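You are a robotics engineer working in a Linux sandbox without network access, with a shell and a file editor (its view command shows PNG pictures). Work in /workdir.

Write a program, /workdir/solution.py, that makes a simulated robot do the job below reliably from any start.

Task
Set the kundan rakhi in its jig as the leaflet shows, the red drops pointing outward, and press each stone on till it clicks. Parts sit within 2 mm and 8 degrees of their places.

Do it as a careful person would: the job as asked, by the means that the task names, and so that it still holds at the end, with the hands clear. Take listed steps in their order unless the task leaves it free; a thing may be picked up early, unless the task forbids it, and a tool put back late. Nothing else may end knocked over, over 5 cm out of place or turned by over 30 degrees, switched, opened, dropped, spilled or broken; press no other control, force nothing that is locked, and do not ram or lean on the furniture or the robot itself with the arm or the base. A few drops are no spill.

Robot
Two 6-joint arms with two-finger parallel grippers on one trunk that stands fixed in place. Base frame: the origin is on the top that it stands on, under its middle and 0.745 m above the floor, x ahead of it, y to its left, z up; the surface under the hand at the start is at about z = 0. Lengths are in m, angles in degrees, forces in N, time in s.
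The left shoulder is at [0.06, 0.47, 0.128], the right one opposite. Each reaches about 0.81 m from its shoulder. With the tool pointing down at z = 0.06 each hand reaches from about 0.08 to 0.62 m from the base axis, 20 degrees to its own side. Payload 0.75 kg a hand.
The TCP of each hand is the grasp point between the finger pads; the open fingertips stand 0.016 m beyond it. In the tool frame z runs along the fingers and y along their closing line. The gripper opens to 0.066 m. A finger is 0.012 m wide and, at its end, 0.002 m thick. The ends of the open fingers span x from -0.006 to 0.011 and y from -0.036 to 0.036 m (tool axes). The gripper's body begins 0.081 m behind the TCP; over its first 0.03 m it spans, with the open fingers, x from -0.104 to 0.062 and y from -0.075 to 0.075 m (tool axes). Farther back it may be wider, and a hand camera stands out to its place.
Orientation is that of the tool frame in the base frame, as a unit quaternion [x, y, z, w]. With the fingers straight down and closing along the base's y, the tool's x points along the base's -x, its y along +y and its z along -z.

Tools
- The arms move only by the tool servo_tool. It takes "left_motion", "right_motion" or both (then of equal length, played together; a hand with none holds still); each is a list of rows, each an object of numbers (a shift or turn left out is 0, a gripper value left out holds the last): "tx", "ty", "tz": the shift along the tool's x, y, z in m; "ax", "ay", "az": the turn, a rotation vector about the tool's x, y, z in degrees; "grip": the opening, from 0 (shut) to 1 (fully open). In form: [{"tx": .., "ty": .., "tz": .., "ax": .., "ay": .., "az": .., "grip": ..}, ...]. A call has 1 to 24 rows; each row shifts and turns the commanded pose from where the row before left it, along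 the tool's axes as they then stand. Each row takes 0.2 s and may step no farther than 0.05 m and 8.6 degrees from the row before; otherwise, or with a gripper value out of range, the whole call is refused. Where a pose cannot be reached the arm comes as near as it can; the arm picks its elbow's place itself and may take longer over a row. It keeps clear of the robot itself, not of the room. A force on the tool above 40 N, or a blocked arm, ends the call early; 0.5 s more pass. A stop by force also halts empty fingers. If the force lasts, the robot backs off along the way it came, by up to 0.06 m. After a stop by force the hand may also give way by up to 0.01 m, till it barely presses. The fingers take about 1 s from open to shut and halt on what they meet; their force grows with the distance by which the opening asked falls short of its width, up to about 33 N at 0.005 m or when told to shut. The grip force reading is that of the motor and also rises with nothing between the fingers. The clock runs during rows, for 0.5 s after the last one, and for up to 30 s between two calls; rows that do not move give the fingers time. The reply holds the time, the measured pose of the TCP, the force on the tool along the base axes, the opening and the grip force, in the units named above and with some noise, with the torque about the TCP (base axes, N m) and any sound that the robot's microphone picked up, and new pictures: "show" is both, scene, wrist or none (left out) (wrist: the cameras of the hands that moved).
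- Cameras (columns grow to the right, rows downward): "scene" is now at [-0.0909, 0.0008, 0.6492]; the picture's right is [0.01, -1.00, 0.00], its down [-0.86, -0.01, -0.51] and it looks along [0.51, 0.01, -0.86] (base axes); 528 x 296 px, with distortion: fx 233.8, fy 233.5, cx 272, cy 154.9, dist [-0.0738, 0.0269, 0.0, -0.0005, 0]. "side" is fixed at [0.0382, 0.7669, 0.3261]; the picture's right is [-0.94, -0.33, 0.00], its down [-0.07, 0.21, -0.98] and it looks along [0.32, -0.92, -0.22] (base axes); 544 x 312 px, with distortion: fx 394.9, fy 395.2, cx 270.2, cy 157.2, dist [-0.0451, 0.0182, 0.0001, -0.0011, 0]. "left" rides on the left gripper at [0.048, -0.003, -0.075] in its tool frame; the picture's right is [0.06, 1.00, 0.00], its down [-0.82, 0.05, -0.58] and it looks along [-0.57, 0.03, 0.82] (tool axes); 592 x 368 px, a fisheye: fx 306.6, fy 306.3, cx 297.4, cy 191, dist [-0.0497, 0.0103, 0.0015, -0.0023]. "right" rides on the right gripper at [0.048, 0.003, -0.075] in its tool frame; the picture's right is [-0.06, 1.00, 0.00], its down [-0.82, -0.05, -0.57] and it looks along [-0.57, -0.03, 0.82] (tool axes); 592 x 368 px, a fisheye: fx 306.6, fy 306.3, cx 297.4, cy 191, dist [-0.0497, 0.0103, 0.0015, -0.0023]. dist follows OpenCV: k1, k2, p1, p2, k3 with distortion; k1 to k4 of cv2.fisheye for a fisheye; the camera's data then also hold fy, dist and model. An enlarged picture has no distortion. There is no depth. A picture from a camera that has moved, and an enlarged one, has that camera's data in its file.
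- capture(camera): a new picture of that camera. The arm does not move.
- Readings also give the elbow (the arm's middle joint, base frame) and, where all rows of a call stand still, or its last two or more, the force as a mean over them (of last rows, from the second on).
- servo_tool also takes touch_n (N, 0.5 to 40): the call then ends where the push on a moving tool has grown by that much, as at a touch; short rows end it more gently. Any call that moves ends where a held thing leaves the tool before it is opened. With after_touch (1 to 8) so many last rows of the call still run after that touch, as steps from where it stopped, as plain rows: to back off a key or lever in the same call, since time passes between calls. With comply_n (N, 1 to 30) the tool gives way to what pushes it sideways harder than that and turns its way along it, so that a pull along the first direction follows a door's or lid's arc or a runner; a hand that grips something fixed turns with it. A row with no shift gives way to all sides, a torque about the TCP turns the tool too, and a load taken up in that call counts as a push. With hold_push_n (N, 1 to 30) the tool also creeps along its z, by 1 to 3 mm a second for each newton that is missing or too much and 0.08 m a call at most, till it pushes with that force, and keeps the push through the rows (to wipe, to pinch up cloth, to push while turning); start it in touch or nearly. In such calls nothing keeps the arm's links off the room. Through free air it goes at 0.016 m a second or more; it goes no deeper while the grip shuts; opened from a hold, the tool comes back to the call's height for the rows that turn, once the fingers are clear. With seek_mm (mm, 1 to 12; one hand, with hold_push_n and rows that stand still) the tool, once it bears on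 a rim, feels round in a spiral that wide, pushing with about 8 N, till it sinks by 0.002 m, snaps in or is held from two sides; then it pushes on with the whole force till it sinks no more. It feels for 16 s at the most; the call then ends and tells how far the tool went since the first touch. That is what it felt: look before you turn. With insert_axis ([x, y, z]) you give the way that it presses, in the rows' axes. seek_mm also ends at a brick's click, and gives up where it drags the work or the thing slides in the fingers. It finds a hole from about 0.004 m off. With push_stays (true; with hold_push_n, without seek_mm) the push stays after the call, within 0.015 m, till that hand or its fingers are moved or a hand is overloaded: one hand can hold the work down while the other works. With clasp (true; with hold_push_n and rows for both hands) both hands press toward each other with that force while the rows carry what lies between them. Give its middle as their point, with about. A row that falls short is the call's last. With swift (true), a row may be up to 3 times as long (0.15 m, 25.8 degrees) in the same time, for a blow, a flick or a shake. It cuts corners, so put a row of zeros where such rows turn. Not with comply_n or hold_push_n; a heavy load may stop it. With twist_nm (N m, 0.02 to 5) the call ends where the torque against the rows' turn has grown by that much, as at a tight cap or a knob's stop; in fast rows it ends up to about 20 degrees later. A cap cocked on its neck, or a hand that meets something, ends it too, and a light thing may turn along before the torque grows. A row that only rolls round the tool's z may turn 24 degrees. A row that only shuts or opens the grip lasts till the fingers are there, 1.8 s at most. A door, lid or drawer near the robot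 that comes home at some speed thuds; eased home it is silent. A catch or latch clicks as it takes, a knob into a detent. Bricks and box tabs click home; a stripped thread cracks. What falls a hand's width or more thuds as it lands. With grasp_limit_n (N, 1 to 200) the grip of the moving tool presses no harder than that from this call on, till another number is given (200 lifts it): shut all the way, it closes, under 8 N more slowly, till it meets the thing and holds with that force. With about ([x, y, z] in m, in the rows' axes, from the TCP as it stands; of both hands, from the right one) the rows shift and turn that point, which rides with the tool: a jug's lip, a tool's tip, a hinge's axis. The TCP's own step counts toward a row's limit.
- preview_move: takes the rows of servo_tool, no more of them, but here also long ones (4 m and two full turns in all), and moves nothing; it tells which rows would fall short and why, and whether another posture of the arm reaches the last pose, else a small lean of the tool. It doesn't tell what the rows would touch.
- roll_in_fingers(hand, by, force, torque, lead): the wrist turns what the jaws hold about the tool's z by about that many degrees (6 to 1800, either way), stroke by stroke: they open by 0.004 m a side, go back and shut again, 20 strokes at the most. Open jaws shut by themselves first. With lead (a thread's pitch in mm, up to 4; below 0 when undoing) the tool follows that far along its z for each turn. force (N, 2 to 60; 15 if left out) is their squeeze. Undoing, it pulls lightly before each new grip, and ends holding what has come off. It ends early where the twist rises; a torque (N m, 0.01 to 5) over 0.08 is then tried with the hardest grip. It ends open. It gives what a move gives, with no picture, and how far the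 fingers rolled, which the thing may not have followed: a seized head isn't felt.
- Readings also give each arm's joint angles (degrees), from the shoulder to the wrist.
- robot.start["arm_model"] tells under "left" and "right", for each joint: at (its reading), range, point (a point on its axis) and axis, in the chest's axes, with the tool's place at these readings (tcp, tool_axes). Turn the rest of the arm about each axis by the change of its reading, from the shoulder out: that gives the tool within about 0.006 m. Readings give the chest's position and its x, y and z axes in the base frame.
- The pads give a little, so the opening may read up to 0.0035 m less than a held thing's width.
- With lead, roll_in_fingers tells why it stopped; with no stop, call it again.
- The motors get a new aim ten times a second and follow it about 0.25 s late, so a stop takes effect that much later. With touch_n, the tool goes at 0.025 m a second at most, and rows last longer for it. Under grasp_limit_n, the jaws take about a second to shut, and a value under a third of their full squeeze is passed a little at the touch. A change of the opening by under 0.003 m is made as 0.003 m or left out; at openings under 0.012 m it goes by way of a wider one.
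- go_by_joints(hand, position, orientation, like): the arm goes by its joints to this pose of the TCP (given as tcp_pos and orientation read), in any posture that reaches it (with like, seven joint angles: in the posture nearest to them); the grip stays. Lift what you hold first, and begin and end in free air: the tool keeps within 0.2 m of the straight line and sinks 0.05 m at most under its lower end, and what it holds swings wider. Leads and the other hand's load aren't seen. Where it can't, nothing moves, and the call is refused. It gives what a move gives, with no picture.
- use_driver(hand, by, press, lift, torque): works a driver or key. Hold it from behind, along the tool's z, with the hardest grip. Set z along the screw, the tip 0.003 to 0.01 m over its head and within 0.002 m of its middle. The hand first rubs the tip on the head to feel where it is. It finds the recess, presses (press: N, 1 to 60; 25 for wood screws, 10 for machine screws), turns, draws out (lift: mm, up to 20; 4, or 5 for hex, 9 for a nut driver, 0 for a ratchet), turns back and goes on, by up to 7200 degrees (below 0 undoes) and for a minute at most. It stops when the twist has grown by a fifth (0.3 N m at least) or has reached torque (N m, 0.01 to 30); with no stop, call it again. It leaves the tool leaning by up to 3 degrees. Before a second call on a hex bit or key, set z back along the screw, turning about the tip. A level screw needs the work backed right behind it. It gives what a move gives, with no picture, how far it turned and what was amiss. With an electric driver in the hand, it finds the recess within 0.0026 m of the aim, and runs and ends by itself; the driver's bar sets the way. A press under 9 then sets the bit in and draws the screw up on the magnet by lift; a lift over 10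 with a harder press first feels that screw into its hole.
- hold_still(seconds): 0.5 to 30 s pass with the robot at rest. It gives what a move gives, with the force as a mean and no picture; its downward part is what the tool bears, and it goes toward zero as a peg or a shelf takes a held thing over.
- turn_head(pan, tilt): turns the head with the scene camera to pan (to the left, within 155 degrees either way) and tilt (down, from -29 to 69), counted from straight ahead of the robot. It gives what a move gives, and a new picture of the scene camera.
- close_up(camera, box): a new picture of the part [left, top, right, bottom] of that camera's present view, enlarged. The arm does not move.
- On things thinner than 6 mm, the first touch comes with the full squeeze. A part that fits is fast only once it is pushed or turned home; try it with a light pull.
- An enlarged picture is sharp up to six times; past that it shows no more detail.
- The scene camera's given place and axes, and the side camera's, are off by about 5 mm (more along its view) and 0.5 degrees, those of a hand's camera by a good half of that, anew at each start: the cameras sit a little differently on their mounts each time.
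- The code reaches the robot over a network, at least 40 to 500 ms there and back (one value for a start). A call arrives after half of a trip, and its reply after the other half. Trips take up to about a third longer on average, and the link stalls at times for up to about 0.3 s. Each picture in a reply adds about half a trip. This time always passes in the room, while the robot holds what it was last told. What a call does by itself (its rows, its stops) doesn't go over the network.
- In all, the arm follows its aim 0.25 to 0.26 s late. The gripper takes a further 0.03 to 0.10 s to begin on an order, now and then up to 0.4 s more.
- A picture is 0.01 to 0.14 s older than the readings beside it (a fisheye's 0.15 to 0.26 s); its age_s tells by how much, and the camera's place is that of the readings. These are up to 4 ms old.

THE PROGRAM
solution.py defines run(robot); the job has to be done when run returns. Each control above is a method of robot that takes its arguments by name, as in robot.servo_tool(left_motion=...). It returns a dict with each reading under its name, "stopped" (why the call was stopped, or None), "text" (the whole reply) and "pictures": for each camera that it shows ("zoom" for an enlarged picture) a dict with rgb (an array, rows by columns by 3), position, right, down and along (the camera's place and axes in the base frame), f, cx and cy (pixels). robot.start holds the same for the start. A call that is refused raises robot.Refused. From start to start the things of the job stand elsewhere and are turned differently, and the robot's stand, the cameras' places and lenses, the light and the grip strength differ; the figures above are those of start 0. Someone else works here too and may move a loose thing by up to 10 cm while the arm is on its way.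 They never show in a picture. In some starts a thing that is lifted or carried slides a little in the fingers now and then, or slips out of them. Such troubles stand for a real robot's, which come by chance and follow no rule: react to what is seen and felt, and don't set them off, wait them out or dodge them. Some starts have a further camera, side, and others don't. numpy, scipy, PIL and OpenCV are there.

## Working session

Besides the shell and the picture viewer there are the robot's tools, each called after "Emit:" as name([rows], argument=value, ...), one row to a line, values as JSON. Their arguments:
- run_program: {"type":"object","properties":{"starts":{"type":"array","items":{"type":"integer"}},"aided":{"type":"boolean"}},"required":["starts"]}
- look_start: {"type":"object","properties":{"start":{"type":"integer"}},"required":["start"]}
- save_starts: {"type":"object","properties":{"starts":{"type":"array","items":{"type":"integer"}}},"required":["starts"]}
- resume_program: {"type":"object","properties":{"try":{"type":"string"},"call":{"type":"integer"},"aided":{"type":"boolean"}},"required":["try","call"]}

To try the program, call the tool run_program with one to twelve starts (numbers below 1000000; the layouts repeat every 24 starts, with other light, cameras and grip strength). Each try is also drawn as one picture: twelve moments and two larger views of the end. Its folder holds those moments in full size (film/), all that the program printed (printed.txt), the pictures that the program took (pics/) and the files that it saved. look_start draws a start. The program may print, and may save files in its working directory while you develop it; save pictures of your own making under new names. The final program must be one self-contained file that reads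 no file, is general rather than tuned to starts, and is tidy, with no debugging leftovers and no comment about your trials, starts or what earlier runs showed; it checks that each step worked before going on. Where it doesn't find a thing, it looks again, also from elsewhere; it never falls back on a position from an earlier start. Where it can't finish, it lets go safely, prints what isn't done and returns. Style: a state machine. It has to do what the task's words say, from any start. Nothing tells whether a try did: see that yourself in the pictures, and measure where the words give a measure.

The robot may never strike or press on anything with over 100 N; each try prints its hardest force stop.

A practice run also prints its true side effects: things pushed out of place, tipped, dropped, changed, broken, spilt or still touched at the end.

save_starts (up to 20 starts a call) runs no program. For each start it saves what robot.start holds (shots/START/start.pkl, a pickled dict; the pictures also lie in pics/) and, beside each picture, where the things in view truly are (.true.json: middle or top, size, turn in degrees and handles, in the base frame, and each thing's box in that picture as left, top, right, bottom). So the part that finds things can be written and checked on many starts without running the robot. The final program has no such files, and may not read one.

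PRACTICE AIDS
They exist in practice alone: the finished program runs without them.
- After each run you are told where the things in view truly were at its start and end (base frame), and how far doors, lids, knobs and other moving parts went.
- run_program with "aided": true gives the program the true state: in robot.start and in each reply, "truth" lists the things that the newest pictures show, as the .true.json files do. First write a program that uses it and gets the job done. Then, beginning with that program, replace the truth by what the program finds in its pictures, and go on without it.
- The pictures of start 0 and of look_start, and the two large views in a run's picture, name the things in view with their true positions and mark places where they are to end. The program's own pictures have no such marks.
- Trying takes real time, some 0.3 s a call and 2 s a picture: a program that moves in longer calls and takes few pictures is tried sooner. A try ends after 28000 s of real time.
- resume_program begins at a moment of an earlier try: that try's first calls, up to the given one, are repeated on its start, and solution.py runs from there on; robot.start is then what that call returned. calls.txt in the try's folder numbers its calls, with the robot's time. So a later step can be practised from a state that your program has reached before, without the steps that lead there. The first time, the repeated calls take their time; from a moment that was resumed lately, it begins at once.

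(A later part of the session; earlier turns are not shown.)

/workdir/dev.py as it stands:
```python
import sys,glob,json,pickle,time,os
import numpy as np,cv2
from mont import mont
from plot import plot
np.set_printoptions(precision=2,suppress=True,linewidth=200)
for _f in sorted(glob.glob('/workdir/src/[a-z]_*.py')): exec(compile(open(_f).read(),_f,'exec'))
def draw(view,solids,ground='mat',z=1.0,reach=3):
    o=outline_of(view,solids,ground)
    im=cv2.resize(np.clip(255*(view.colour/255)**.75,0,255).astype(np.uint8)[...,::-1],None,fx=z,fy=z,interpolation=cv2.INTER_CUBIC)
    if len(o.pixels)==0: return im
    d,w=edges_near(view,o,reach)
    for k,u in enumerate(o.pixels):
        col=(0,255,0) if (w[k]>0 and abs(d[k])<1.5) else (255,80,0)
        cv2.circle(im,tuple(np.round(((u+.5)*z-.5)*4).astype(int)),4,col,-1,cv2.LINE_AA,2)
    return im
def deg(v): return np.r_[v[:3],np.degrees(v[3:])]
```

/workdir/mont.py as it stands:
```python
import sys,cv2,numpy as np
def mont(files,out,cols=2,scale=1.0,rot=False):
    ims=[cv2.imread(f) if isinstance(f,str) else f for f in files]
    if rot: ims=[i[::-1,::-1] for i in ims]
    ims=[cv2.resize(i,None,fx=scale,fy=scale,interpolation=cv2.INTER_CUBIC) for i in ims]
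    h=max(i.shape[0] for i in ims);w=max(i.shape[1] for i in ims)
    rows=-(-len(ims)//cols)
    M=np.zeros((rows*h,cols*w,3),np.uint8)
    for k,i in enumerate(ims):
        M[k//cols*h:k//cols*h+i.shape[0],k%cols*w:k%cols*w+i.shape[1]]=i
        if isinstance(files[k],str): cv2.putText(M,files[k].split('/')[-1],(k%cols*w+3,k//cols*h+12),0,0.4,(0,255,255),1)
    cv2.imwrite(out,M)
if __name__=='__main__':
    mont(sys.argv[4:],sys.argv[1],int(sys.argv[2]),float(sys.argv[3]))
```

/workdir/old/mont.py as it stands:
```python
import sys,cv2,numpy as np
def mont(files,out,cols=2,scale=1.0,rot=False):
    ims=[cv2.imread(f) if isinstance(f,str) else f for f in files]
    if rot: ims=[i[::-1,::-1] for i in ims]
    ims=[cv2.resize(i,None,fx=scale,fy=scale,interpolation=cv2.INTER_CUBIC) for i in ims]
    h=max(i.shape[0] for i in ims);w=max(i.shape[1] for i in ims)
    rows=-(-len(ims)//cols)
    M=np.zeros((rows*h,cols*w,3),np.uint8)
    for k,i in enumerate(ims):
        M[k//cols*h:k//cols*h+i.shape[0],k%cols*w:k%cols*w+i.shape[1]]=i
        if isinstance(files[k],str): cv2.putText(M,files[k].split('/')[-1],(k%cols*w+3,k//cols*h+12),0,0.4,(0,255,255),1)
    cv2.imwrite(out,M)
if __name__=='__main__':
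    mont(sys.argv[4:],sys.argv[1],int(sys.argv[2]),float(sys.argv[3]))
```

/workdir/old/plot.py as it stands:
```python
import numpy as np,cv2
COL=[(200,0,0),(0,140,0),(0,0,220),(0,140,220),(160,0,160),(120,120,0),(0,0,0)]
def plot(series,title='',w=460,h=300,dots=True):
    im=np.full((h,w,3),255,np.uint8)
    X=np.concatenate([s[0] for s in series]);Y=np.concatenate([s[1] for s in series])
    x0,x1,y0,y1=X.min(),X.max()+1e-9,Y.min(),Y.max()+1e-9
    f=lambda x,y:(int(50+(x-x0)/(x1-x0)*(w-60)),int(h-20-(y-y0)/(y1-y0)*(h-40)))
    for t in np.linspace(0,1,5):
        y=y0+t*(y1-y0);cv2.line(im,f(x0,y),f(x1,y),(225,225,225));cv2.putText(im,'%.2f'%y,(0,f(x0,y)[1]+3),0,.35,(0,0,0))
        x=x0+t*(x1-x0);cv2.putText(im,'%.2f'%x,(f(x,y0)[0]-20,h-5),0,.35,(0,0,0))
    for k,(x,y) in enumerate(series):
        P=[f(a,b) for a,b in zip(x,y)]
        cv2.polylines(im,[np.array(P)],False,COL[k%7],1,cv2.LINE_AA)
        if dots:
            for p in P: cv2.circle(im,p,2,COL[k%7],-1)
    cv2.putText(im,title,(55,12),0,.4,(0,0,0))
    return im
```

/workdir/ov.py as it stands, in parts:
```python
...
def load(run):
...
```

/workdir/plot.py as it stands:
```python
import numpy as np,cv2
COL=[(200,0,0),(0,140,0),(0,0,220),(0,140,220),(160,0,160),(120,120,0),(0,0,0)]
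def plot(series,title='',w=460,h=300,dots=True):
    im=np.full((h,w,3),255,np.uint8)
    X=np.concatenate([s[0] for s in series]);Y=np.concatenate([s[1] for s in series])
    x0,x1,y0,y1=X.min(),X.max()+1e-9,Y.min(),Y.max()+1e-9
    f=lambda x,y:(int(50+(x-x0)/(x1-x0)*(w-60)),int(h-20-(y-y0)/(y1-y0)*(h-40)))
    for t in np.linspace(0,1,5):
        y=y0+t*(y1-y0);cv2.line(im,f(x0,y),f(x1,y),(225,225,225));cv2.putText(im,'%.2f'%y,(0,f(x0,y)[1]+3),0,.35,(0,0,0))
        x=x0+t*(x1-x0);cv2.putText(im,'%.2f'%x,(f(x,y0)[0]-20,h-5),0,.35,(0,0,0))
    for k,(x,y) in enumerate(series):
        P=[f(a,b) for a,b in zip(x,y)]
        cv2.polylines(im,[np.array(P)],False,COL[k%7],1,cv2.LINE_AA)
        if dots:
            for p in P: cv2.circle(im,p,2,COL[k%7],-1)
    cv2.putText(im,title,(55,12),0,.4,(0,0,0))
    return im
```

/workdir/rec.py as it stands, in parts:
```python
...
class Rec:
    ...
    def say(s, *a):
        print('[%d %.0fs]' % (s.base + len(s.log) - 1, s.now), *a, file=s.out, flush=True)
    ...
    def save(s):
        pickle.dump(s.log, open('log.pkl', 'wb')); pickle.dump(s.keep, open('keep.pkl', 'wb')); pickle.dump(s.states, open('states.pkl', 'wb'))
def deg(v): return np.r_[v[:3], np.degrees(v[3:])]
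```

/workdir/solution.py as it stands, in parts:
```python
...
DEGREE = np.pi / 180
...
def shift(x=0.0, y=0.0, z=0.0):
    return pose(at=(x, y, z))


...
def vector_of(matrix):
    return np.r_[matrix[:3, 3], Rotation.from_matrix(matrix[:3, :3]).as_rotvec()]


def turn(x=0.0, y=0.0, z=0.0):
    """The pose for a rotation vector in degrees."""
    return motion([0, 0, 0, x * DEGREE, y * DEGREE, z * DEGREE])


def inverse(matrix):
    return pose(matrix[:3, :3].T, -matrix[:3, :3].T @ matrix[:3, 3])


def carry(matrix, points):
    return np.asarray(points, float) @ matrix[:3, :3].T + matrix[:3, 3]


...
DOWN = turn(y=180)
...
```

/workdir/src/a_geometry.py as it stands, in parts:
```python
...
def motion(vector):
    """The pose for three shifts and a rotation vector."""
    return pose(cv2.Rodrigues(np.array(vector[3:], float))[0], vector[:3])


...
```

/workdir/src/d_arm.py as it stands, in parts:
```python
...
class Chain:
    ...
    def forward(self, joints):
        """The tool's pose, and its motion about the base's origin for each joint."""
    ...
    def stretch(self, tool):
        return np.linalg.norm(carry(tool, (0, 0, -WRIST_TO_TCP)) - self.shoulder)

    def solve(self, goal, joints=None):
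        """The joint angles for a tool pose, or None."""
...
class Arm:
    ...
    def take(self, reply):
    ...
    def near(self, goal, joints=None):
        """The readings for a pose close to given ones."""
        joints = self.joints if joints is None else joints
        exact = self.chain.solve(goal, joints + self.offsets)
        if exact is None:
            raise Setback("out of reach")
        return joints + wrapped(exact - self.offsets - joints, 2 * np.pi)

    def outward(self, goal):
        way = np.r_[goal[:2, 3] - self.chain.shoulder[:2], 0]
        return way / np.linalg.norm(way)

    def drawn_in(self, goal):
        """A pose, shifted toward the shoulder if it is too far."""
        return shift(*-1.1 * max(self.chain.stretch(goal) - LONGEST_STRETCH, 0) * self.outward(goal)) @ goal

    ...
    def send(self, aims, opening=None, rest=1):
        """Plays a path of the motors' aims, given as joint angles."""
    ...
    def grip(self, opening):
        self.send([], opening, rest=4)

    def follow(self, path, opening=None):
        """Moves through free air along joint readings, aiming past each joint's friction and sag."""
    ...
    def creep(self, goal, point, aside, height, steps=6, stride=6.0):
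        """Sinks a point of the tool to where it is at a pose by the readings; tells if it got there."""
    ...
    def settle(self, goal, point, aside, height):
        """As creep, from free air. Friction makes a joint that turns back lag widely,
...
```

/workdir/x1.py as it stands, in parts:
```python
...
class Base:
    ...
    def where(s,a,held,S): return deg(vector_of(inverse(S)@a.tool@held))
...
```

```bash
cd /workdir && cat > x8.py <<'E'
def pointjac(A,q,point):
    tool,m=A.chain.forward(q+A.offsets);p=carry(tool,point)
    return m[:3]+np.cross(m[3:].T,p).T
def stepfor(A,q,point,d,use):
    s=np.zeros(6);s[use]=np.linalg.solve(pointjac(A,q,point)[:,use],d);return s
def creep2(A,goal,point,aside,height,use,sides,steps=6,stride=6.,trace=None,rev=0.8):
    aim=A.chain.solve(A.aim,A.joints)
    for n in range(steps+1):
        gap=A.gap(goal,point)
        if trace is not None: trace.append(gap)
        if np.hypot(*gap[:2])<aside and abs(gap[2])<height: return True
        if n==steps or gap[2]<-height or aim is None: return False
        s=stepfor(A,A.joints,point,-np.r_[gap[:2],min(gap[2],stride)],use)
        lever=np.linalg.norm(pointjac(A,A.joints,point),axis=0)
        new=np.where(abs(s)*lever>0.45,np.sign(s),sides);new[1]=1
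        aim=aim+0.65*s+rev*(new-sides)*FRICTION_BAND;sides[:]=new
        A.send([aim],rest=0)
def settle2(A,goal,point,aside,height,use,trace,rev):
    slant=carry(turn(z=135),2.1*A.outward(goal))+[0,0,6]
    q=A.near(goal);s=stepfor(A,q,point,slant,use)
    for att in range(4):
        A.follow([q+s*share for share in (2.7,1.6,1)]);sides=-np.sign(s)
        trace.append(A.gap(goal,point)-slant)
        if creep2(A,goal,point,aside,height,use,sides,rev=rev): return att,sides
    return 4,sides
def settle0(A,goal,point,aside,height,trace):
    slant=carry(turn(z=45),2.1*A.outward(goal))+[0,0,6]
    for att in range(4):
        A.follow([A.near(A.drawn_in(shift(*slant*share)@goal)) for share in (2.7,1.6,1)])
        trace.append(A.gap(goal,point)-slant)
        if A.creep(goal,point,aside,height): return att
    return 4
def run(robot):
    robot=Rec(robot); data=[]; rng=np.random.default_rng(1)
    try:
        A=Arm(robot,'right')
        for st in (470,560,586):
          for trial in range(5):
            ang=rng.uniform(55,70)*DEGREE;R=turn(z=rng.uniform(-60,60))@turn(y=rng.uniform(-15,15))@DOWN
            u=np.array([np.cos(ang),np.sin(ang),0]);r=400.
            for _ in range(5):
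                goal=shift(*(A.chain.shoulder*[1,1,0]+u*r+[0,0,85]))@R;r+=st-A.chain.stretch(goal)
            for var in rng.permutation(3):
                A.go(shift(*rng.uniform(-25,25,2),45)@shift(*-30*u)@goal,shift(z=14)@goal)
                n0=len(robot.log);tr=[];use=[0,1,4] if var==1 else [3,1,4]
                if var==0: att=settle0(A,goal,FINGERTIP,.6,.5,tr)
                else: att,sides=settle2(A,goal,FINGERTIP,.6,.5,use,tr,0.8 if var==1 else 0.4)
                n1=len(robot.log);g1=A.gap(goal,FINGERTIP);keep=A.chain.solve(A.aim,A.joints)
                if var==0: A.send([A.chain.solve(shift(z=2.5)@A.aim,A.joints)],20 if trial%2 else 30,rest=3)
                else: A.send([keep-0.6*sides*FRICTION_BAND],10+10*(n1%3),rest=3)
                g2=A.gap(goal,FINGERTIP);t2=[]
                A.send([keep],rest=0);low=shift(z=-4.5)@goal;n2=len(robot.log)
                if var==0:
                    for _ in range(8):
                        t2.append(A.gap(low,FINGERTIP))
                        if t2[-1][2]<.7: break
                        A.creep(low,FINGERTIP,.6,.7,steps=1,stride=3.)
                else:
                    for _ in range(8):
                        t2.append(A.gap(low,FINGERTIP))
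                        if t2[-1][2]<.7: break
                        creep2(A,low,FINGERTIP,.6,.7,use,sides,1,3.,rev=0.8 if var==1 else 0.4)
                data.append((st,var,att,n1-n0,g1,g2-g1,np.array(t2),np.array(tr),deg(vector_of(inverse(goal)@A.tool))[3:]))
    finally:
        pickle.dump(data,open('data.pkl','wb')); robot.save()
E
cat src/[a-d]_*.py rec.py x8.py > solution.py && python3 -m py_compile solution.py
cat > an16.py <<'E'
from dev import *
D=sum([pickle.load(open(f'runs/{r}/data.pkl','rb')) for r in sys.argv[1:]],[])
for st in sorted({d[0] for d in D}):
  for var in sorted({d[1] for d in D}):
    X=[d for d in D if d[:2]==(st,var)]
    lat=[np.hypot(*d[6][:,:2].T).max() for d in X]
    print(st,var,'att',[d[2] for d in X],'calls %.1f'%np.mean([d[3] for d in X]),'first rms',np.sqrt((np.vstack([d[7] for d in X])**2).mean(0)),'sink rms',np.sqrt(np.mean([d[5]**2 for d in X],0)),'\n      lat',np.sort(lat).round(1),'n %.1f'%np.mean([len(d[6]) for d in X]),'endz',np.sort([d[6][-1,2] for d in X]).round(1)[[0,-1]],'rot',np.abs([d[8] for d in X]).max(0))
E
```

```text
(no output)
```

Emit:
run_program(starts=[0,8])

```text
start 0: the program ran to its end; ended at 904 s after 723 calls; force stops 0; side effects: none; picture: runs/020_start0/film.png
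truly, at the start (base frame, m): crystal border middle [0.385, 0.195, 0.023], turned -90.0 degrees; ball chain border middle [0.303, 0.27, 0.023], turned -90.0 degrees; ruby border middle [0.385, 0.27, 0.023], turned -90.0 degrees; centre tile middle [0.315, 0.197, 0.022], turned -90.0 degrees; drop stone middle [0.408, -0.045, 0.024], turned 0.0 degrees; drop stone middle [0.408, -0.125, 0.024], turned 0.0 degrees; drop stone middle [0.364, -0.085, 0.024], turned 0.0 degrees; drop stone middle [0.32, -0.165, 0.024], turned 0.0 degrees; round stone middle [0.405, -0.085, 0.024], turned -90.0 degrees; round stone middle [0.361, -0.165, 0.024], turned -90.0 degrees; round stone middle [0.317, -0.045, 0.024], turned -90.0 degrees; round stone middle [0.317, -0.125, 0.024], turned -90.0 degrees; round stone middle [0.361, -0.125, 0.024], turned -90.0 degrees; rakhi backing middle [0.298, 0.065, 0.034], turned -90.0 degrees; rakhi tie middle [0.255, 0.169, 0.014]; rakhi board middle [0.323, 0.065, 0.014], turned -90.0 degrees
truly, at the end (base frame, m): crystal border middle [0.385, 0.195, 0.023], turned -90.0 degrees; ball chain border middle [0.303, 0.27, 0.023], turned -90.0 degrees; ruby border middle [0.385, 0.27, 0.023], turned -90.0 degrees; centre tile middle [0.315, 0.197, 0.022], turned -90.0 degrees; drop stone middle [0.408, -0.045, 0.024], turned 0.0 degrees; drop stone middle [0.408, -0.125, 0.024], turned 0.0 degrees; drop stone middle [0.364, -0.085, 0.024], turned 0.0 degrees; drop stone middle [0.32, -0.165, 0.024], turned 0.0 degrees; round stone middle [0.405, -0.085, 0.024], turned -90.0 degrees; round stone middle [0.361, -0.165, 0.024], turned -90.0 degrees; round stone middle [0.317, -0.045, 0.024], turned -90.0 degrees; round stone middle [0.317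, -0.125, 0.024], turned -90.0 degrees; round stone middle [0.361, -0.125, 0.024], turned -90.0 degrees; rakhi tie middle [0.258, -0.037, 0.014]; rakhi backing middle [0.298, 0.065, 0.034], turned -90.0 degrees; rakhi tie middle [0.255, 0.169, 0.014]

start 8: the program ran to its end; ended at 783 s after 719 calls; force stops 0; side effects: none; picture: runs/020_start8/film.png
truly, at the start (base frame, m): crystal border middle [0.435, -0.005, 0.023], turned -90.0 degrees; ball chain border middle [0.353, 0.07, 0.023], turned -90.0 degrees; ruby border middle [0.435, 0.07, 0.023], turned -90.0 degrees; centre tile middle [0.365, -0.003, 0.022], turned -90.0 degrees; drop stone middle [0.458, -0.325, 0.024], turned 0.0 degrees; drop stone middle [0.414, -0.285, 0.024], turned 0.0 degrees; drop stone middle [0.37, -0.365, 0.024], turned 0.0 degrees; round stone middle [0.455, -0.285, 0.024], turned -90.0 degrees; round stone middle [0.411, -0.365, 0.024], turned -90.0 degrees; round stone middle [0.367, -0.245, 0.024], turned -90.0 degrees; round stone middle [0.367, -0.325, 0.024], turned -90.0 degrees; round stone middle [0.411, -0.325, 0.024], turned -90.0 degrees; orange t-shirt middle [0.371, 0.305, 0.032], its own corners (two of the hem, then the upper outer ends) [[0.292, 0.3, 0.001], [0.364, 0.308, 0.001], [0.42, 0.206, 0.001], [0.316, 0.381, 0.001]], the middle of its top edge [0.455, 0.282, 0.005], 20% lying open; rakhi tie middle [0.308, -0.237, 0.014]; rakhi backing middle [0.348, -0.135, 0.034], turned -90.0 degrees; rakhi board middle [0.373, -0.135, 0.014], turned -90.0 degrees
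truly, at the end (base frame, m): crystal border middle [0.435, -0.005, 0.023], turned -90.0 degrees; ball chain border middle [0.353, 0.07, 0.023], turned -90.0 degrees; ruby border middle [0.435, 0.07, 0.023], turned -90.0 degrees; centre tile middle [0.365, -0.003, 0.022], turned -90.0 degrees; rakhi tie middle [0.305, -0.031, 0.014]; rakhi backing middle [0.348, -0.135, 0.034], turned -90.0 degrees; rakhi board middle [0.373, -0.135, 0.014], turned -90.0 degrees; rakhi tie middle [0.308, -0.237, 0.014]; orange t-shirt middle [0.371, 0.305, 0.032], its own corners (two of the hem, then the upper outer ends) [[0.292, 0.3, 0.001], [0.364, 0.308, 0.001], [0.42, 0.206, 0.001], [0.316, 0.381, 0.001]], the middle of its top edge [0.455, 0.282, 0.005], 20% lying open; rakhi leaflet middle [0.645, -0.096, 0.133], turned -89.0 degrees
```

```bash
cd /workdir; python3 an16.py 020_start0 020_start8
```

```text
470 0 att [0, 1, 3, 0, 0, 1, 0, 1, 1, 0] calls 7.2 first rms [0.72 0.54 0.96] sink rms [0.35 0.9  0.78] 
      lat [0.3 0.4 0.4 0.6 0.6 0.7 0.9 1.1 1.4 1.4] n 4.0 endz [-0.8  0.3] rot [0.33 0.55 0.47]
470 1 att [0, 1, 0, 0, 1, 0, 0, 1, 2, 0] calls 6.9 first rms [1.13 1.3  0.98] sink rms [0.29 0.53 0.37] 
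      lat [0.4 0.4 0.8 0.9 1.1 1.2 1.3 1.5 1.8 1.8] n 3.2 endz [-1.2  0.6] rot [0.81 1.15 0.45]
470 2 att [2, 1, 0, 3, 4, 0, 0, 1, 4, 1] calls 11.9 first rms [0.78 0.82 1.05] sink rms [0.54 0.67 0.46] 
      lat [0.6 0.8 1.  1.2 1.3 1.3 1.4 1.5 1.7 2.4] n 4.1 endz [-2.2  0.7] rot [1.15 0.64 0.49]
560 0 att [1, 0, 0, 2, 0, 0, 2, 3, 0, 0] calls 9.8 first rms [1.38 0.75 1.39] sink rms [0.36 0.86 0.81] 
      lat [0.7 0.7 0.8 0.9 1.  1.  1.  1.3 1.3 1.9] n 4.7 endz [-1.4  0.8] rot [0.25 0.23 0.36]
560 1 att [0, 1, 0, 4, 4, 1, 4, 1, 0, 3] calls 10.1 first rms [1.27 1.24 1.44] sink rms [0.53 0.87 0.88] 
      lat [0.8 0.8 0.8 1.3 1.4 1.6 2.  2.3 2.9 3. ] n 3.9 endz [-2.1  0.6] rot [1.29 1.09 0.2 ]
560 2 att [3, 1, 1, 1, 4, 4, 2, 0, 4, 1] calls 13.3 first rms [1.17 1.05 1.67] sink rms [0.61 0.48 0.73] 
      lat [0.5 0.9 1.1 1.1 1.1 1.2 1.7 1.9 2.  2.4] n 3.6 endz [-2.5  0.5] rot [0.82 1.06 0.28]
586 0 att [4, 4, 4, 4, 4, 0, 0, 0, 1, 0] calls 5.3 first rms [68.36 27.22 13.96] sink rms [0.43 0.55 1.41] 
      lat [  0.6   0.7   0.8   0.9   1.1  12.4  47.6  51.6 103.4 140.8] n 4.2 endz [-8.5 24.5] rot [ 14.47  29.02 126.35]
586 1 att [0, 4, 4, 4, 4, 2, 4, 4, 4, 4] calls 14.3 first rms [56.58 23.82 12.09] sink rms [0.85 1.01 3.31] 
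      lat [  0.5   1.1   1.1   1.4   1.5   1.8  43.1  53.7 103.7 141.4] n 3.5 endz [-5.5 29.4] rot [ 14.39  28.84 126.14]
586 2 att [4, 4, 4, 4, 4, 0, 3, 4, 0, 2] calls 12.6 first rms [59.39 25.04 12.71] sink rms [0.8  0.79 2.54] 
      lat [  0.3   0.5   1.    1.6   2.   14.   57.1  59.8 103.1 145.8] n 4.0 endz [-17.2  29.9] rot [ 10.52  55.23 168.97]
```

```bash
cd /workdir && python3 - <<'E'
from dev import *
for run in ('020_start0','020_start8'):
    log=pickle.load(open(f'runs/{run}/log.pkl','rb'));side='right'
    class R: start=log[0][2]
    A=Arm(R,side);C=A.tool;shown=0
    for k,(n,kw,r,note) in enumerate(log):
        if side+'_motion' not in kw: continue
        A.take(r);ms=0
        for row in kw[side+'_motion']:
            C=C@motion([row.get(x,0)*1e3 for x in('tx','ty','tz')]+[row.get(x,0)*DEGREE for x in('ax','ay','az')]);ms=max(ms,A.chain.stretch(C))
        e=deg(vector_of(inverse(C)@A.tool))
        extra=[l for l in r['text'].split('\n') if not l.startswith(('left','right_','chest','head','t:','right joints'))]
        if (np.linalg.norm(e[:3])>27 or abs(e[3:]).max()>4 or extra) and shown<7:
            shown+=1;print(run,k,len(kw[side+'_motion']),e,'stretch',round(ms),round(A.chain.stretch(A.tool)),r['right_joint angles'],r['stopped'],extra)
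E
python3 an16.py 020_start0 | tail -6;python3 an16.py 020_start8 | tail -6
```

```text
020_start0 468 17 [-4.92 -3.68 -7.34 -0.25 -0.65  0.63] stretch 590 591 [65.0, 49.0, 0.0, 37.1, 7.1, 99.4, 50.7] None ['the right wrist leant on something, up to 4 N']
020_start0 469 6 [-0.27  1.38 -8.99 -0.25 -0.46 -0.07] stretch 589 587 [65.6, 48.8, 0.0, 39.6, 7.1, 97.5, 50.0] None ['the right wrist leant on something, up to 5 N']
020_start0 477 7 [-6.07 -4.52 -7.97 -0.09 -0.58  0.51] stretch 589 591 [65.1, 49.2, 0.0, 36.6, 7.0, 99.6, 50.3] None ['the right wrist leant on something, up to 4 N']
020_start0 478 6 [-7.6  -2.1  -7.66  0.32  0.03  0.99] stretch 593 593 [65.0, 49.9, 0.0, 35.2, 7.1, 100.2, 50.7] None ['right hand out of reach, approached as far as the arm can: row 2 (row 2: the arm would meet the other arm; short by 0.004 m and 0.0 degrees)', 'the right wrist leant on something, up to 6 N']
020_start0 479 1 [-6.65  0.68  2.03  0.93  0.82  0.69] stretch 582 590 [65.6, 50.1, 0.0, 37.6, 7.3, 98.5, 50.7] None ['the right wrist leant on something, up to 7 N']
020_start0 480 1 [-2.5   4.15  7.    1.26  1.21  0.24] stretch 580 588 [66.0, 50.0, 0.0, 39.3, 7.3, 97.4, 50.5] None ['the right forearm leant on something, up to 5 N']
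020_start0 481 6 [-2.69  4.37 12.76  2.13  1.83  0.97] stretch 593 595 [66.0, 53.2, 0.0, 32.9, 7.4, 101.2, 51.3] None ['right hand out of reach, approached as far as the arm can: row 2 (row 2: the arm would meet the other arm; short by 0.012 m and 0.0 degrees)', 'the right forearm leant on something, up to 6 N']
586 0 att [4, 4, 4, 4, 4] calls 5.6 first rms [77.94 31.03 15.85] sink rms [0.49 0.37 1.4 ] 
      lat [ 12.4  47.6  51.6 103.4 140.8] n 3.8 endz [-8.5 24.5] rot [ 14.47  29.02 126.35]
586 1 att [0, 4, 4, 4, 4] calls 14.2 first rms [82.33 34.64 17.5 ] sink rms [1.01 1.36 4.2 ] 
      lat [  1.1  43.1  53.7 103.7 141.4] n 4.4 endz [-5.5 29.4] rot [ 14.39  28.84 126.14]
586 2 att [4, 4, 4, 4, 4] calls 14.4 first rms [76.27 32.16 16.23] sink rms [0.96 0.77 3.57] 
      lat [ 14.   57.1  59.8 103.1 145.8] n 3.8 endz [-17.2  29.9] rot [ 10.52  55.23 168.97]
586 0 att [0, 0, 0, 1, 0] calls 5.0 first rms [1.49 0.62 2.5 ] sink rms [0.35 0.69 1.42] 
      lat [0.6 0.7 0.8 0.9 1.1] n 4.6 endz [-2.2  0.5] rot [0.66 0.17 0.42]
586 1 att [2, 4, 4, 4, 4] calls 14.4 first rms [0.82 1.23 1.68] sink rms [0.66 0.44 2.05] 
      lat [0.5 1.1 1.4 1.5 1.8] n 2.6 endz [-1.2  0.2] rot [0.7  0.33 0.44]
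586 2 att [0, 3, 4, 0, 2] calls 10.8 first rms [2.14 1.05 2.21] sink rms [0.6  0.8  0.31] 
      lat [0.3 0.5 1.  1.6 2. ] n 4.2 endz [-1.5  0. ] rot [0.51 1.04 0.23]
```

```bash
cd /workdir && python3 - <<'E'
from dev import *
for r in ('020_start0','020_start8'):
    D=pickle.load(open(f'runs/{r}/data.pkl','rb'))
    for var in (0,1): print(r,var,np.array([d[5][2] for d in D if d[1]==var and np.abs(d[4]).max()<3]))
# zero-row calls in whole runs
for run in ('018_start0','018_start3'):
    log=pickle.load(open(f'runs/{run}/log.pkl','rb'));last={}
    out={'close':[],'open':[],'open2':[]}
    for n,kw,r,_ in log[1:]:
        for side in('left','right'):
            rows=kw.get(side+'_motion')
            if rows is None: continue
            p=np.array(r[side+'_tcp_pos'])*1e3
            if len(rows)==4 and 'grip' in rows[0] and 'ty' not in rows[0]:
                out['close' if rows[0]['grip']==0 else 'open' if last[side][1]>10 else 'open2'].append(round((p-last[side][0])[2],1))
            last[side]=p,r[side+'_gripper_force']
    print(run,{k:[float(x) for x in v] for k,v in out.items()})
E
cat > x9.py <<'E'
def run(robot):
    robot=Rec(robot); rng=np.random.default_rng(1)
    try:
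        L=Arm(robot,'left');L.go(shift(*L.chain.shoulder+[270,0,130])@DOWN)
        A=Arm(robot,'right')
        for st in (450,520,580):
          for trial in range(4):
            ang=rng.uniform(50,65)*DEGREE;R=turn(z=rng.uniform(-60,60))@turn(y=rng.uniform(-15,15))@DOWN
            u=np.array([np.cos(ang),np.sin(ang),0]);r=400.
            for _ in range(5):
                goal=shift(*(A.chain.shoulder*[1,1,0]+u*r+[0,0,85]))@R;r+=st-A.chain.stretch(goal)
            A.go(shift(z=45)@goal,shift(z=14)@goal,opening=25)
            try: A.settle(goal,FINGERTIP,.8,.45)
            except Setback: pass
            out=[]
            def do(name,f):
                p=A.tool;f();out.append(name+str((A.tool-p)[:3,3]))
            do('hold',lambda:A.take(robot.hold_still(seconds=1.5)))
            do('rows1',lambda:A.send([],rest=1))
            do('rows4',lambda:A.send([],rest=4))
            do('grip',lambda:A.grip(10))
            do('grip',lambda:A.grip(25))
            robot.say(st,*out)
    finally: robot.save()
E
cat src/[a-d]_*.py rec.py x9.py > solution.py && python3 -m py_compile solution.py
```

```text
020_start0 0 [-0.7  -0.4  -0.09  0.11  0.11 -0.1   0.12  0.12 -0.1   1.  ]
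020_start0 1 [ 0.1   0.1  -0.7  -0.1   0.01 -0.01 -0.08  1.9   0.08  1.8  -0.18]
020_start8 0 [-0.    0.   -0.11 -0.01 -2.32  2.31  0.43 -0.09  0.   -0.    2.21  0.5   2.2   0.22  0.19]
020_start8 1 [-0.9  -0.1   0.1  -0.   -0.    0.01 -0.1   0.    0.9  -0.   -2.72 -0.8   3.3  -0.3 ]
018_start0 {'close': [-0.2, -0.3, -1.3, -1.1, -2.0, -0.7, -1.8, -0.9, -2.0, 0.0, -2.1, -0.7], 'open': [0.3, -0.4, -0.4, -0.1, 0.2, 0.2, 0.7, 0.0, 0.0, 0.0, 1.0], 'open2': [0.0, 0.0, 1.8, 1.0, 1.0, 1.6, -0.4, 0.5, 1.1, 2.4, 4.3, 3.7, 3.7, 1.4, 5.5]}
018_start3 {'close': [-1.1, -1.1, -0.9, -1.0, -0.1, -0.2, -0.5, 0.0, 0.0, 0.0, -0.2, -0.4, -0.3], 'open': [-0.4, 0.7, -1.3, 0.0, 0.0, 0.2, -0.3, -0.1, 2.1, 0.0, 0.1, 0.3, 0.0], 'open2': [-0.1, 0.9, 1.1, 0.7, 0.2, 1.2, -3.1, -0.9, 3.1, 0.0, 0.1, 2.4, 4.0, 1.3, 2.3, 2.2, 3.5]}
```

Emit:
run_program(starts=[0])

```text
start 0: the program ran to its end; ended at 242 s after 147 calls; force stops 0; side effects: none; picture: runs/021_start0/film.png
truly, at the start (base frame, m): crystal border middle [0.385, 0.195, 0.023], turned -90.0 degrees; ball chain border middle [0.303, 0.27, 0.023], turned -90.0 degrees; ruby border middle [0.385, 0.27, 0.023], turned -90.0 degrees; centre tile middle [0.315, 0.197, 0.022], turned -90.0 degrees; drop stone middle [0.408, -0.045, 0.024], turned 0.0 degrees; drop stone middle [0.408, -0.125, 0.024], turned 0.0 degrees; drop stone middle [0.364, -0.085, 0.024], turned 0.0 degrees; drop stone middle [0.32, -0.165, 0.024], turned 0.0 degrees; round stone middle [0.405, -0.085, 0.024], turned -90.0 degrees; round stone middle [0.361, -0.165, 0.024], turned -90.0 degrees; round stone middle [0.317, -0.045, 0.024], turned -90.0 degrees; round stone middle [0.317, -0.125, 0.024], turned -90.0 degrees; round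 stone middle [0.361, -0.125, 0.024], turned -90.0 degrees; rakhi backing middle [0.298, 0.065, 0.034], turned -90.0 degrees; rakhi tie middle [0.255, 0.169, 0.014]; rakhi board middle [0.323, 0.065, 0.014], turned -90.0 degrees
truly, at the end (base frame, m): crystal border middle [0.385, 0.195, 0.023], turned -90.0 degrees; ball chain border middle [0.303, 0.27, 0.023], turned -90.0 degrees; ruby border middle [0.385, 0.27, 0.023], turned -90.0 degrees; centre tile middle [0.315, 0.197, 0.022], turned -90.0 degrees; drop stone middle [0.408, -0.045, 0.024], turned 0.0 degrees; drop stone middle [0.408, -0.125, 0.024], turned 0.0 degrees; drop stone middle [0.364, -0.085, 0.024], turned 0.0 degrees; drop stone middle [0.32, -0.165, 0.024], turned 0.0 degrees; round stone middle [0.405, -0.085, 0.024], turned -90.0 degrees; round stone middle [0.361, -0.165, 0.024], turned -90.0 degrees; round stone middle [0.317, -0.045, 0.024], turned -90.0 degrees; round stone middle [0.317, -0.125, 0.024], turned -90.0 degrees; round stone middle [0.361, -0.125, 0.024], turned -90.0 degrees; rakhi tie middle [0.258, -0.037, 0.014]; rakhi backing middle [0.298, 0.065, 0.034], turned -90.0 degrees; rakhi board middle [0.323, 0.065, 0.014], turned -90.0 degrees
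```

```bash
cd /workdir && grep hold runs/021_start0/notes.txt
```

```text
[20 32s] 450 hold[-0.   0.  -0.1] rows1[0. 0. 0.] rows4[0. 0. 0.] grip[-0.3 -0.5 -1.4] grip[ 0.1 -0.1  0. ]
[30 50s] 450 hold[ 0.5 -0.2  0. ] rows1[0. 0. 0.] rows4[0. 0. 0.] grip[-0.1 -0.9 -1.1] grip[ 0.3  0.1 -0. ]
[40 66s] 450 hold[0. 0. 0.] rows1[0. 0. 0.] rows4[0. 0. 0.] grip[ 0.2 -0.5 -0.6] grip[ 0.2  0.3 -0.4]
[49 82s] 450 hold[ 0.  -0.1 -0.1] rows1[0. 0. 0.] rows4[0. 0. 0.] grip[ 0.3  0.3 -0.9] grip[-0.1  0.1  0. ]
[60 100s] 520 hold[-0.  -0.1 -0.1] rows1[0. 0. 0.] rows4[0. 0. 0.] grip[-0.2 -0.2 -1.3] grip[0. 0. 0.]
[80 130s] 520 hold[0. 0. 0.] rows1[-0.1 -0.  -0. ] rows4[0. 0. 0.] grip[ 0.2 -0.3 -1.3] grip[-0.1 -0.2 -0.2]
[94 152s] 520 hold[0. 0. 0.] rows1[0. 0. 0.] rows4[0. 0. 0.] grip[ 0.  -0.4 -0. ] grip[-0.   0.1 -0. ]
[105 170s] 520 hold[0. 0. 0.] rows1[0. 0. 0.] rows4[0. 0. 0.] grip[-0.2 -0.1 -0. ] grip[-0.2 -0.6 -0.1]
[118 190s] 580 hold[ 0.   0.  -0.1] rows1[0. 0. 0.] rows4[0. 0. 0.] grip[0. 0. 0.] grip[0. 0. 0.]
[128 209s] 580 hold[0. 0. 0.] rows1[0. 0. 0.] rows4[0. 0. 0.] grip[0. 0. 0.] grip[0. 0. 0.]
[137 225s] 580 hold[ 0.1 -0.  -0. ] rows1[0. 0. 0.] rows4[0. 0. 0.] grip[ 0.1 -0.   0.1] grip[-0.3 -0.5  0. ]
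[147 242s] 580 hold[-0.  -0.  -0.1] rows1[0. 0. 0.] rows4[0. 0. 0.] grip[ 0.4 -0.3  0.1] grip[-0.2 -0.2  0.1]
```

```bash
cd /workdir && python3 - <<'E'
s=open('x9.py').read()
a=s.index("            do('hold'");b=s.index("            robot.say(st")
s=s[:a]+"""            do('same',lambda:A.grip(25))
            do('3.5',lambda:A.grip(21.5))
            do('3.5',lambda:A.grip(25))
            do('10',lambda:A.grip(15))
            do('shut',lambda:A.grip(0))
"""+s[b:].replace('robot.say(st','robot.say("R",st')
open('x9.py','w').write(s.replace('(450,520,580)','(450,490,530)'))
E
cat src/[a-d]_*.py rec.py x9.py > solution.py && python3 -m py_compile solution.py
```

```text
(no output)
```

Emit:
run_program(starts=[0])

```text
start 0: the program ran to its end; ended at 237 s after 146 calls; force stops 0; side effects: none; picture: runs/022_start0/film.png
truly, at the start (base frame, m): crystal border middle [0.385, 0.195, 0.023], turned -90.0 degrees; ball chain border middle [0.303, 0.27, 0.023], turned -90.0 degrees; ruby border middle [0.385, 0.27, 0.023], turned -90.0 degrees; centre tile middle [0.315, 0.197, 0.022], turned -90.0 degrees; drop stone middle [0.408, -0.045, 0.024], turned 0.0 degrees; drop stone middle [0.408, -0.125, 0.024], turned 0.0 degrees; drop stone middle [0.364, -0.085, 0.024], turned 0.0 degrees; drop stone middle [0.32, -0.165, 0.024], turned 0.0 degrees; round stone middle [0.405, -0.085, 0.024], turned -90.0 degrees; round stone middle [0.361, -0.165, 0.024], turned -90.0 degrees; round stone middle [0.317, -0.045, 0.024], turned -90.0 degrees; round stone middle [0.317, -0.125, 0.024], turned -90.0 degrees; round stone middle [0.361, -0.125, 0.024], turned -90.0 degrees; rakhi backing middle [0.298, 0.065, 0.034], turned -90.0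 degrees; rakhi tie middle [0.255, 0.169, 0.014]; rakhi board middle [0.323, 0.065, 0.014], turned -90.0 degrees
truly, at the end (base frame, m): crystal border middle [0.385, 0.195, 0.023], turned -90.0 degrees; ball chain border middle [0.303, 0.27, 0.023], turned -90.0 degrees; ruby border middle [0.385, 0.27, 0.023], turned -90.0 degrees; centre tile middle [0.315, 0.197, 0.022], turned -90.0 degrees; drop stone middle [0.408, -0.045, 0.024], turned 0.0 degrees; drop stone middle [0.408, -0.125, 0.024], turned 0.0 degrees; drop stone middle [0.364, -0.085, 0.024], turned 0.0 degrees; drop stone middle [0.32, -0.165, 0.024], turned 0.0 degrees; round stone middle [0.405, -0.085, 0.024], turned -90.0 degrees; round stone middle [0.361, -0.165, 0.024], turned -90.0 degrees; round stone middle [0.317, -0.045, 0.024], turned -90.0 degrees; round stone middle [0.317, -0.125, 0.024], turned -90.0 degrees; round stone middle [0.361, -0.125, 0.024], turned -90.0 degrees; rakhi tie middle [0.258, -0.037, 0.014]; rakhi backing middle [0.298, 0.065, 0.034], turned -90.0 degrees; rakhi board middle [0.323, 0.065, 0.014], turned -90.0 degrees
```

```bash
cd /workdir && grep " R " runs/022_start0/notes.txt
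```

```text
[18 29s] R 450 same[-0.  -0.  -0.1] 3.5[-0.2 -0.3 -0.7] 3.5[0.1 0.  0. ] 10[-0.  -0.1  0. ] shut[ 0.1  0.  -0. ]
[28 47s] R 450 same[0. 0. 0.] 3.5[ 0.9 -0.6  0.1] 3.5[-0.3  0.2  0. ] 10[-0.3  0.3 -0.4] shut[-0.3 -0.7 -1.3]
[40 66s] R 450 same[-0.  0.  0.] 3.5[ 1.  -0.7 -0.2] 3.5[-0.1 -0.7 -2.1] 10[ 0.2 -0.2  0. ] shut[-0.5 -0.5 -1.3]
[50 83s] R 450 same[0. 0. 0.] 3.5[ 0.2 -0.7 -2.1] 3.5[ 0.  -1.   0.1] 10[ 0.2 -1.   0.1] shut[0. 0. 0.]
[60 99s] R 490 same[ 0.1  0.1 -0. ] 3.5[ 0.2  0.1 -0.8] 3.5[-0.  -0.  -0.2] 10[ 0.   0.1 -0.2] shut[0. 0. 0.]
[71 118s] R 490 same[0. 0. 0.] 3.5[-0.  -0.  -0.1] 3.5[-0.  -0.  -0.1] 10[ 0.   0.  -0.1] shut[-0.  -0.1 -0.2]
[81 134s] R 490 same[0. 0. 0.] 3.5[ 0.4  0.1 -1.1] 3.5[ 1.4 -1.   0.2] 10[-0.4 -0.2 -0.7] shut[ 0.1  0.1 -0. ]
[91 151s] R 490 same[0. 0. 0.] 3.5[-0.7 -0.6 -1.9] 3.5[ 0.1 -0.   0. ] 10[0. 0. 0.] shut[0. 0. 0.]
[101 167s] R 530 same[0. 0. 0.] 3.5[ 0.3 -0.2 -0. ] 3.5[ 0.3 -0.1 -0.1] 10[ 0.3 -0.1  0. ] shut[ 0.2 -0.3  0.1]
[114 190s] R 530 same[0.  0.1 0. ] 3.5[ 0.2 -0.1 -0.6] 3.5[-1.8 -1.7  0.1] 10[-0. -0.  0.] shut[0.2 0.3 0.5]
[124 206s] R 530 same[-0.  -0.  -0.1] 3.5[-0. -0. -0.] 3.5[0. 0. 0.] 10[0. 0. 0.] shut[0. 0. 0.]
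[146 237s] R 530 same[ 0.   0.  -0.1] 3.5[0. 0. 0.] 3.5[0. 0. 0.] 10[0. 0. 0.] shut[0. 0. 0.]
```

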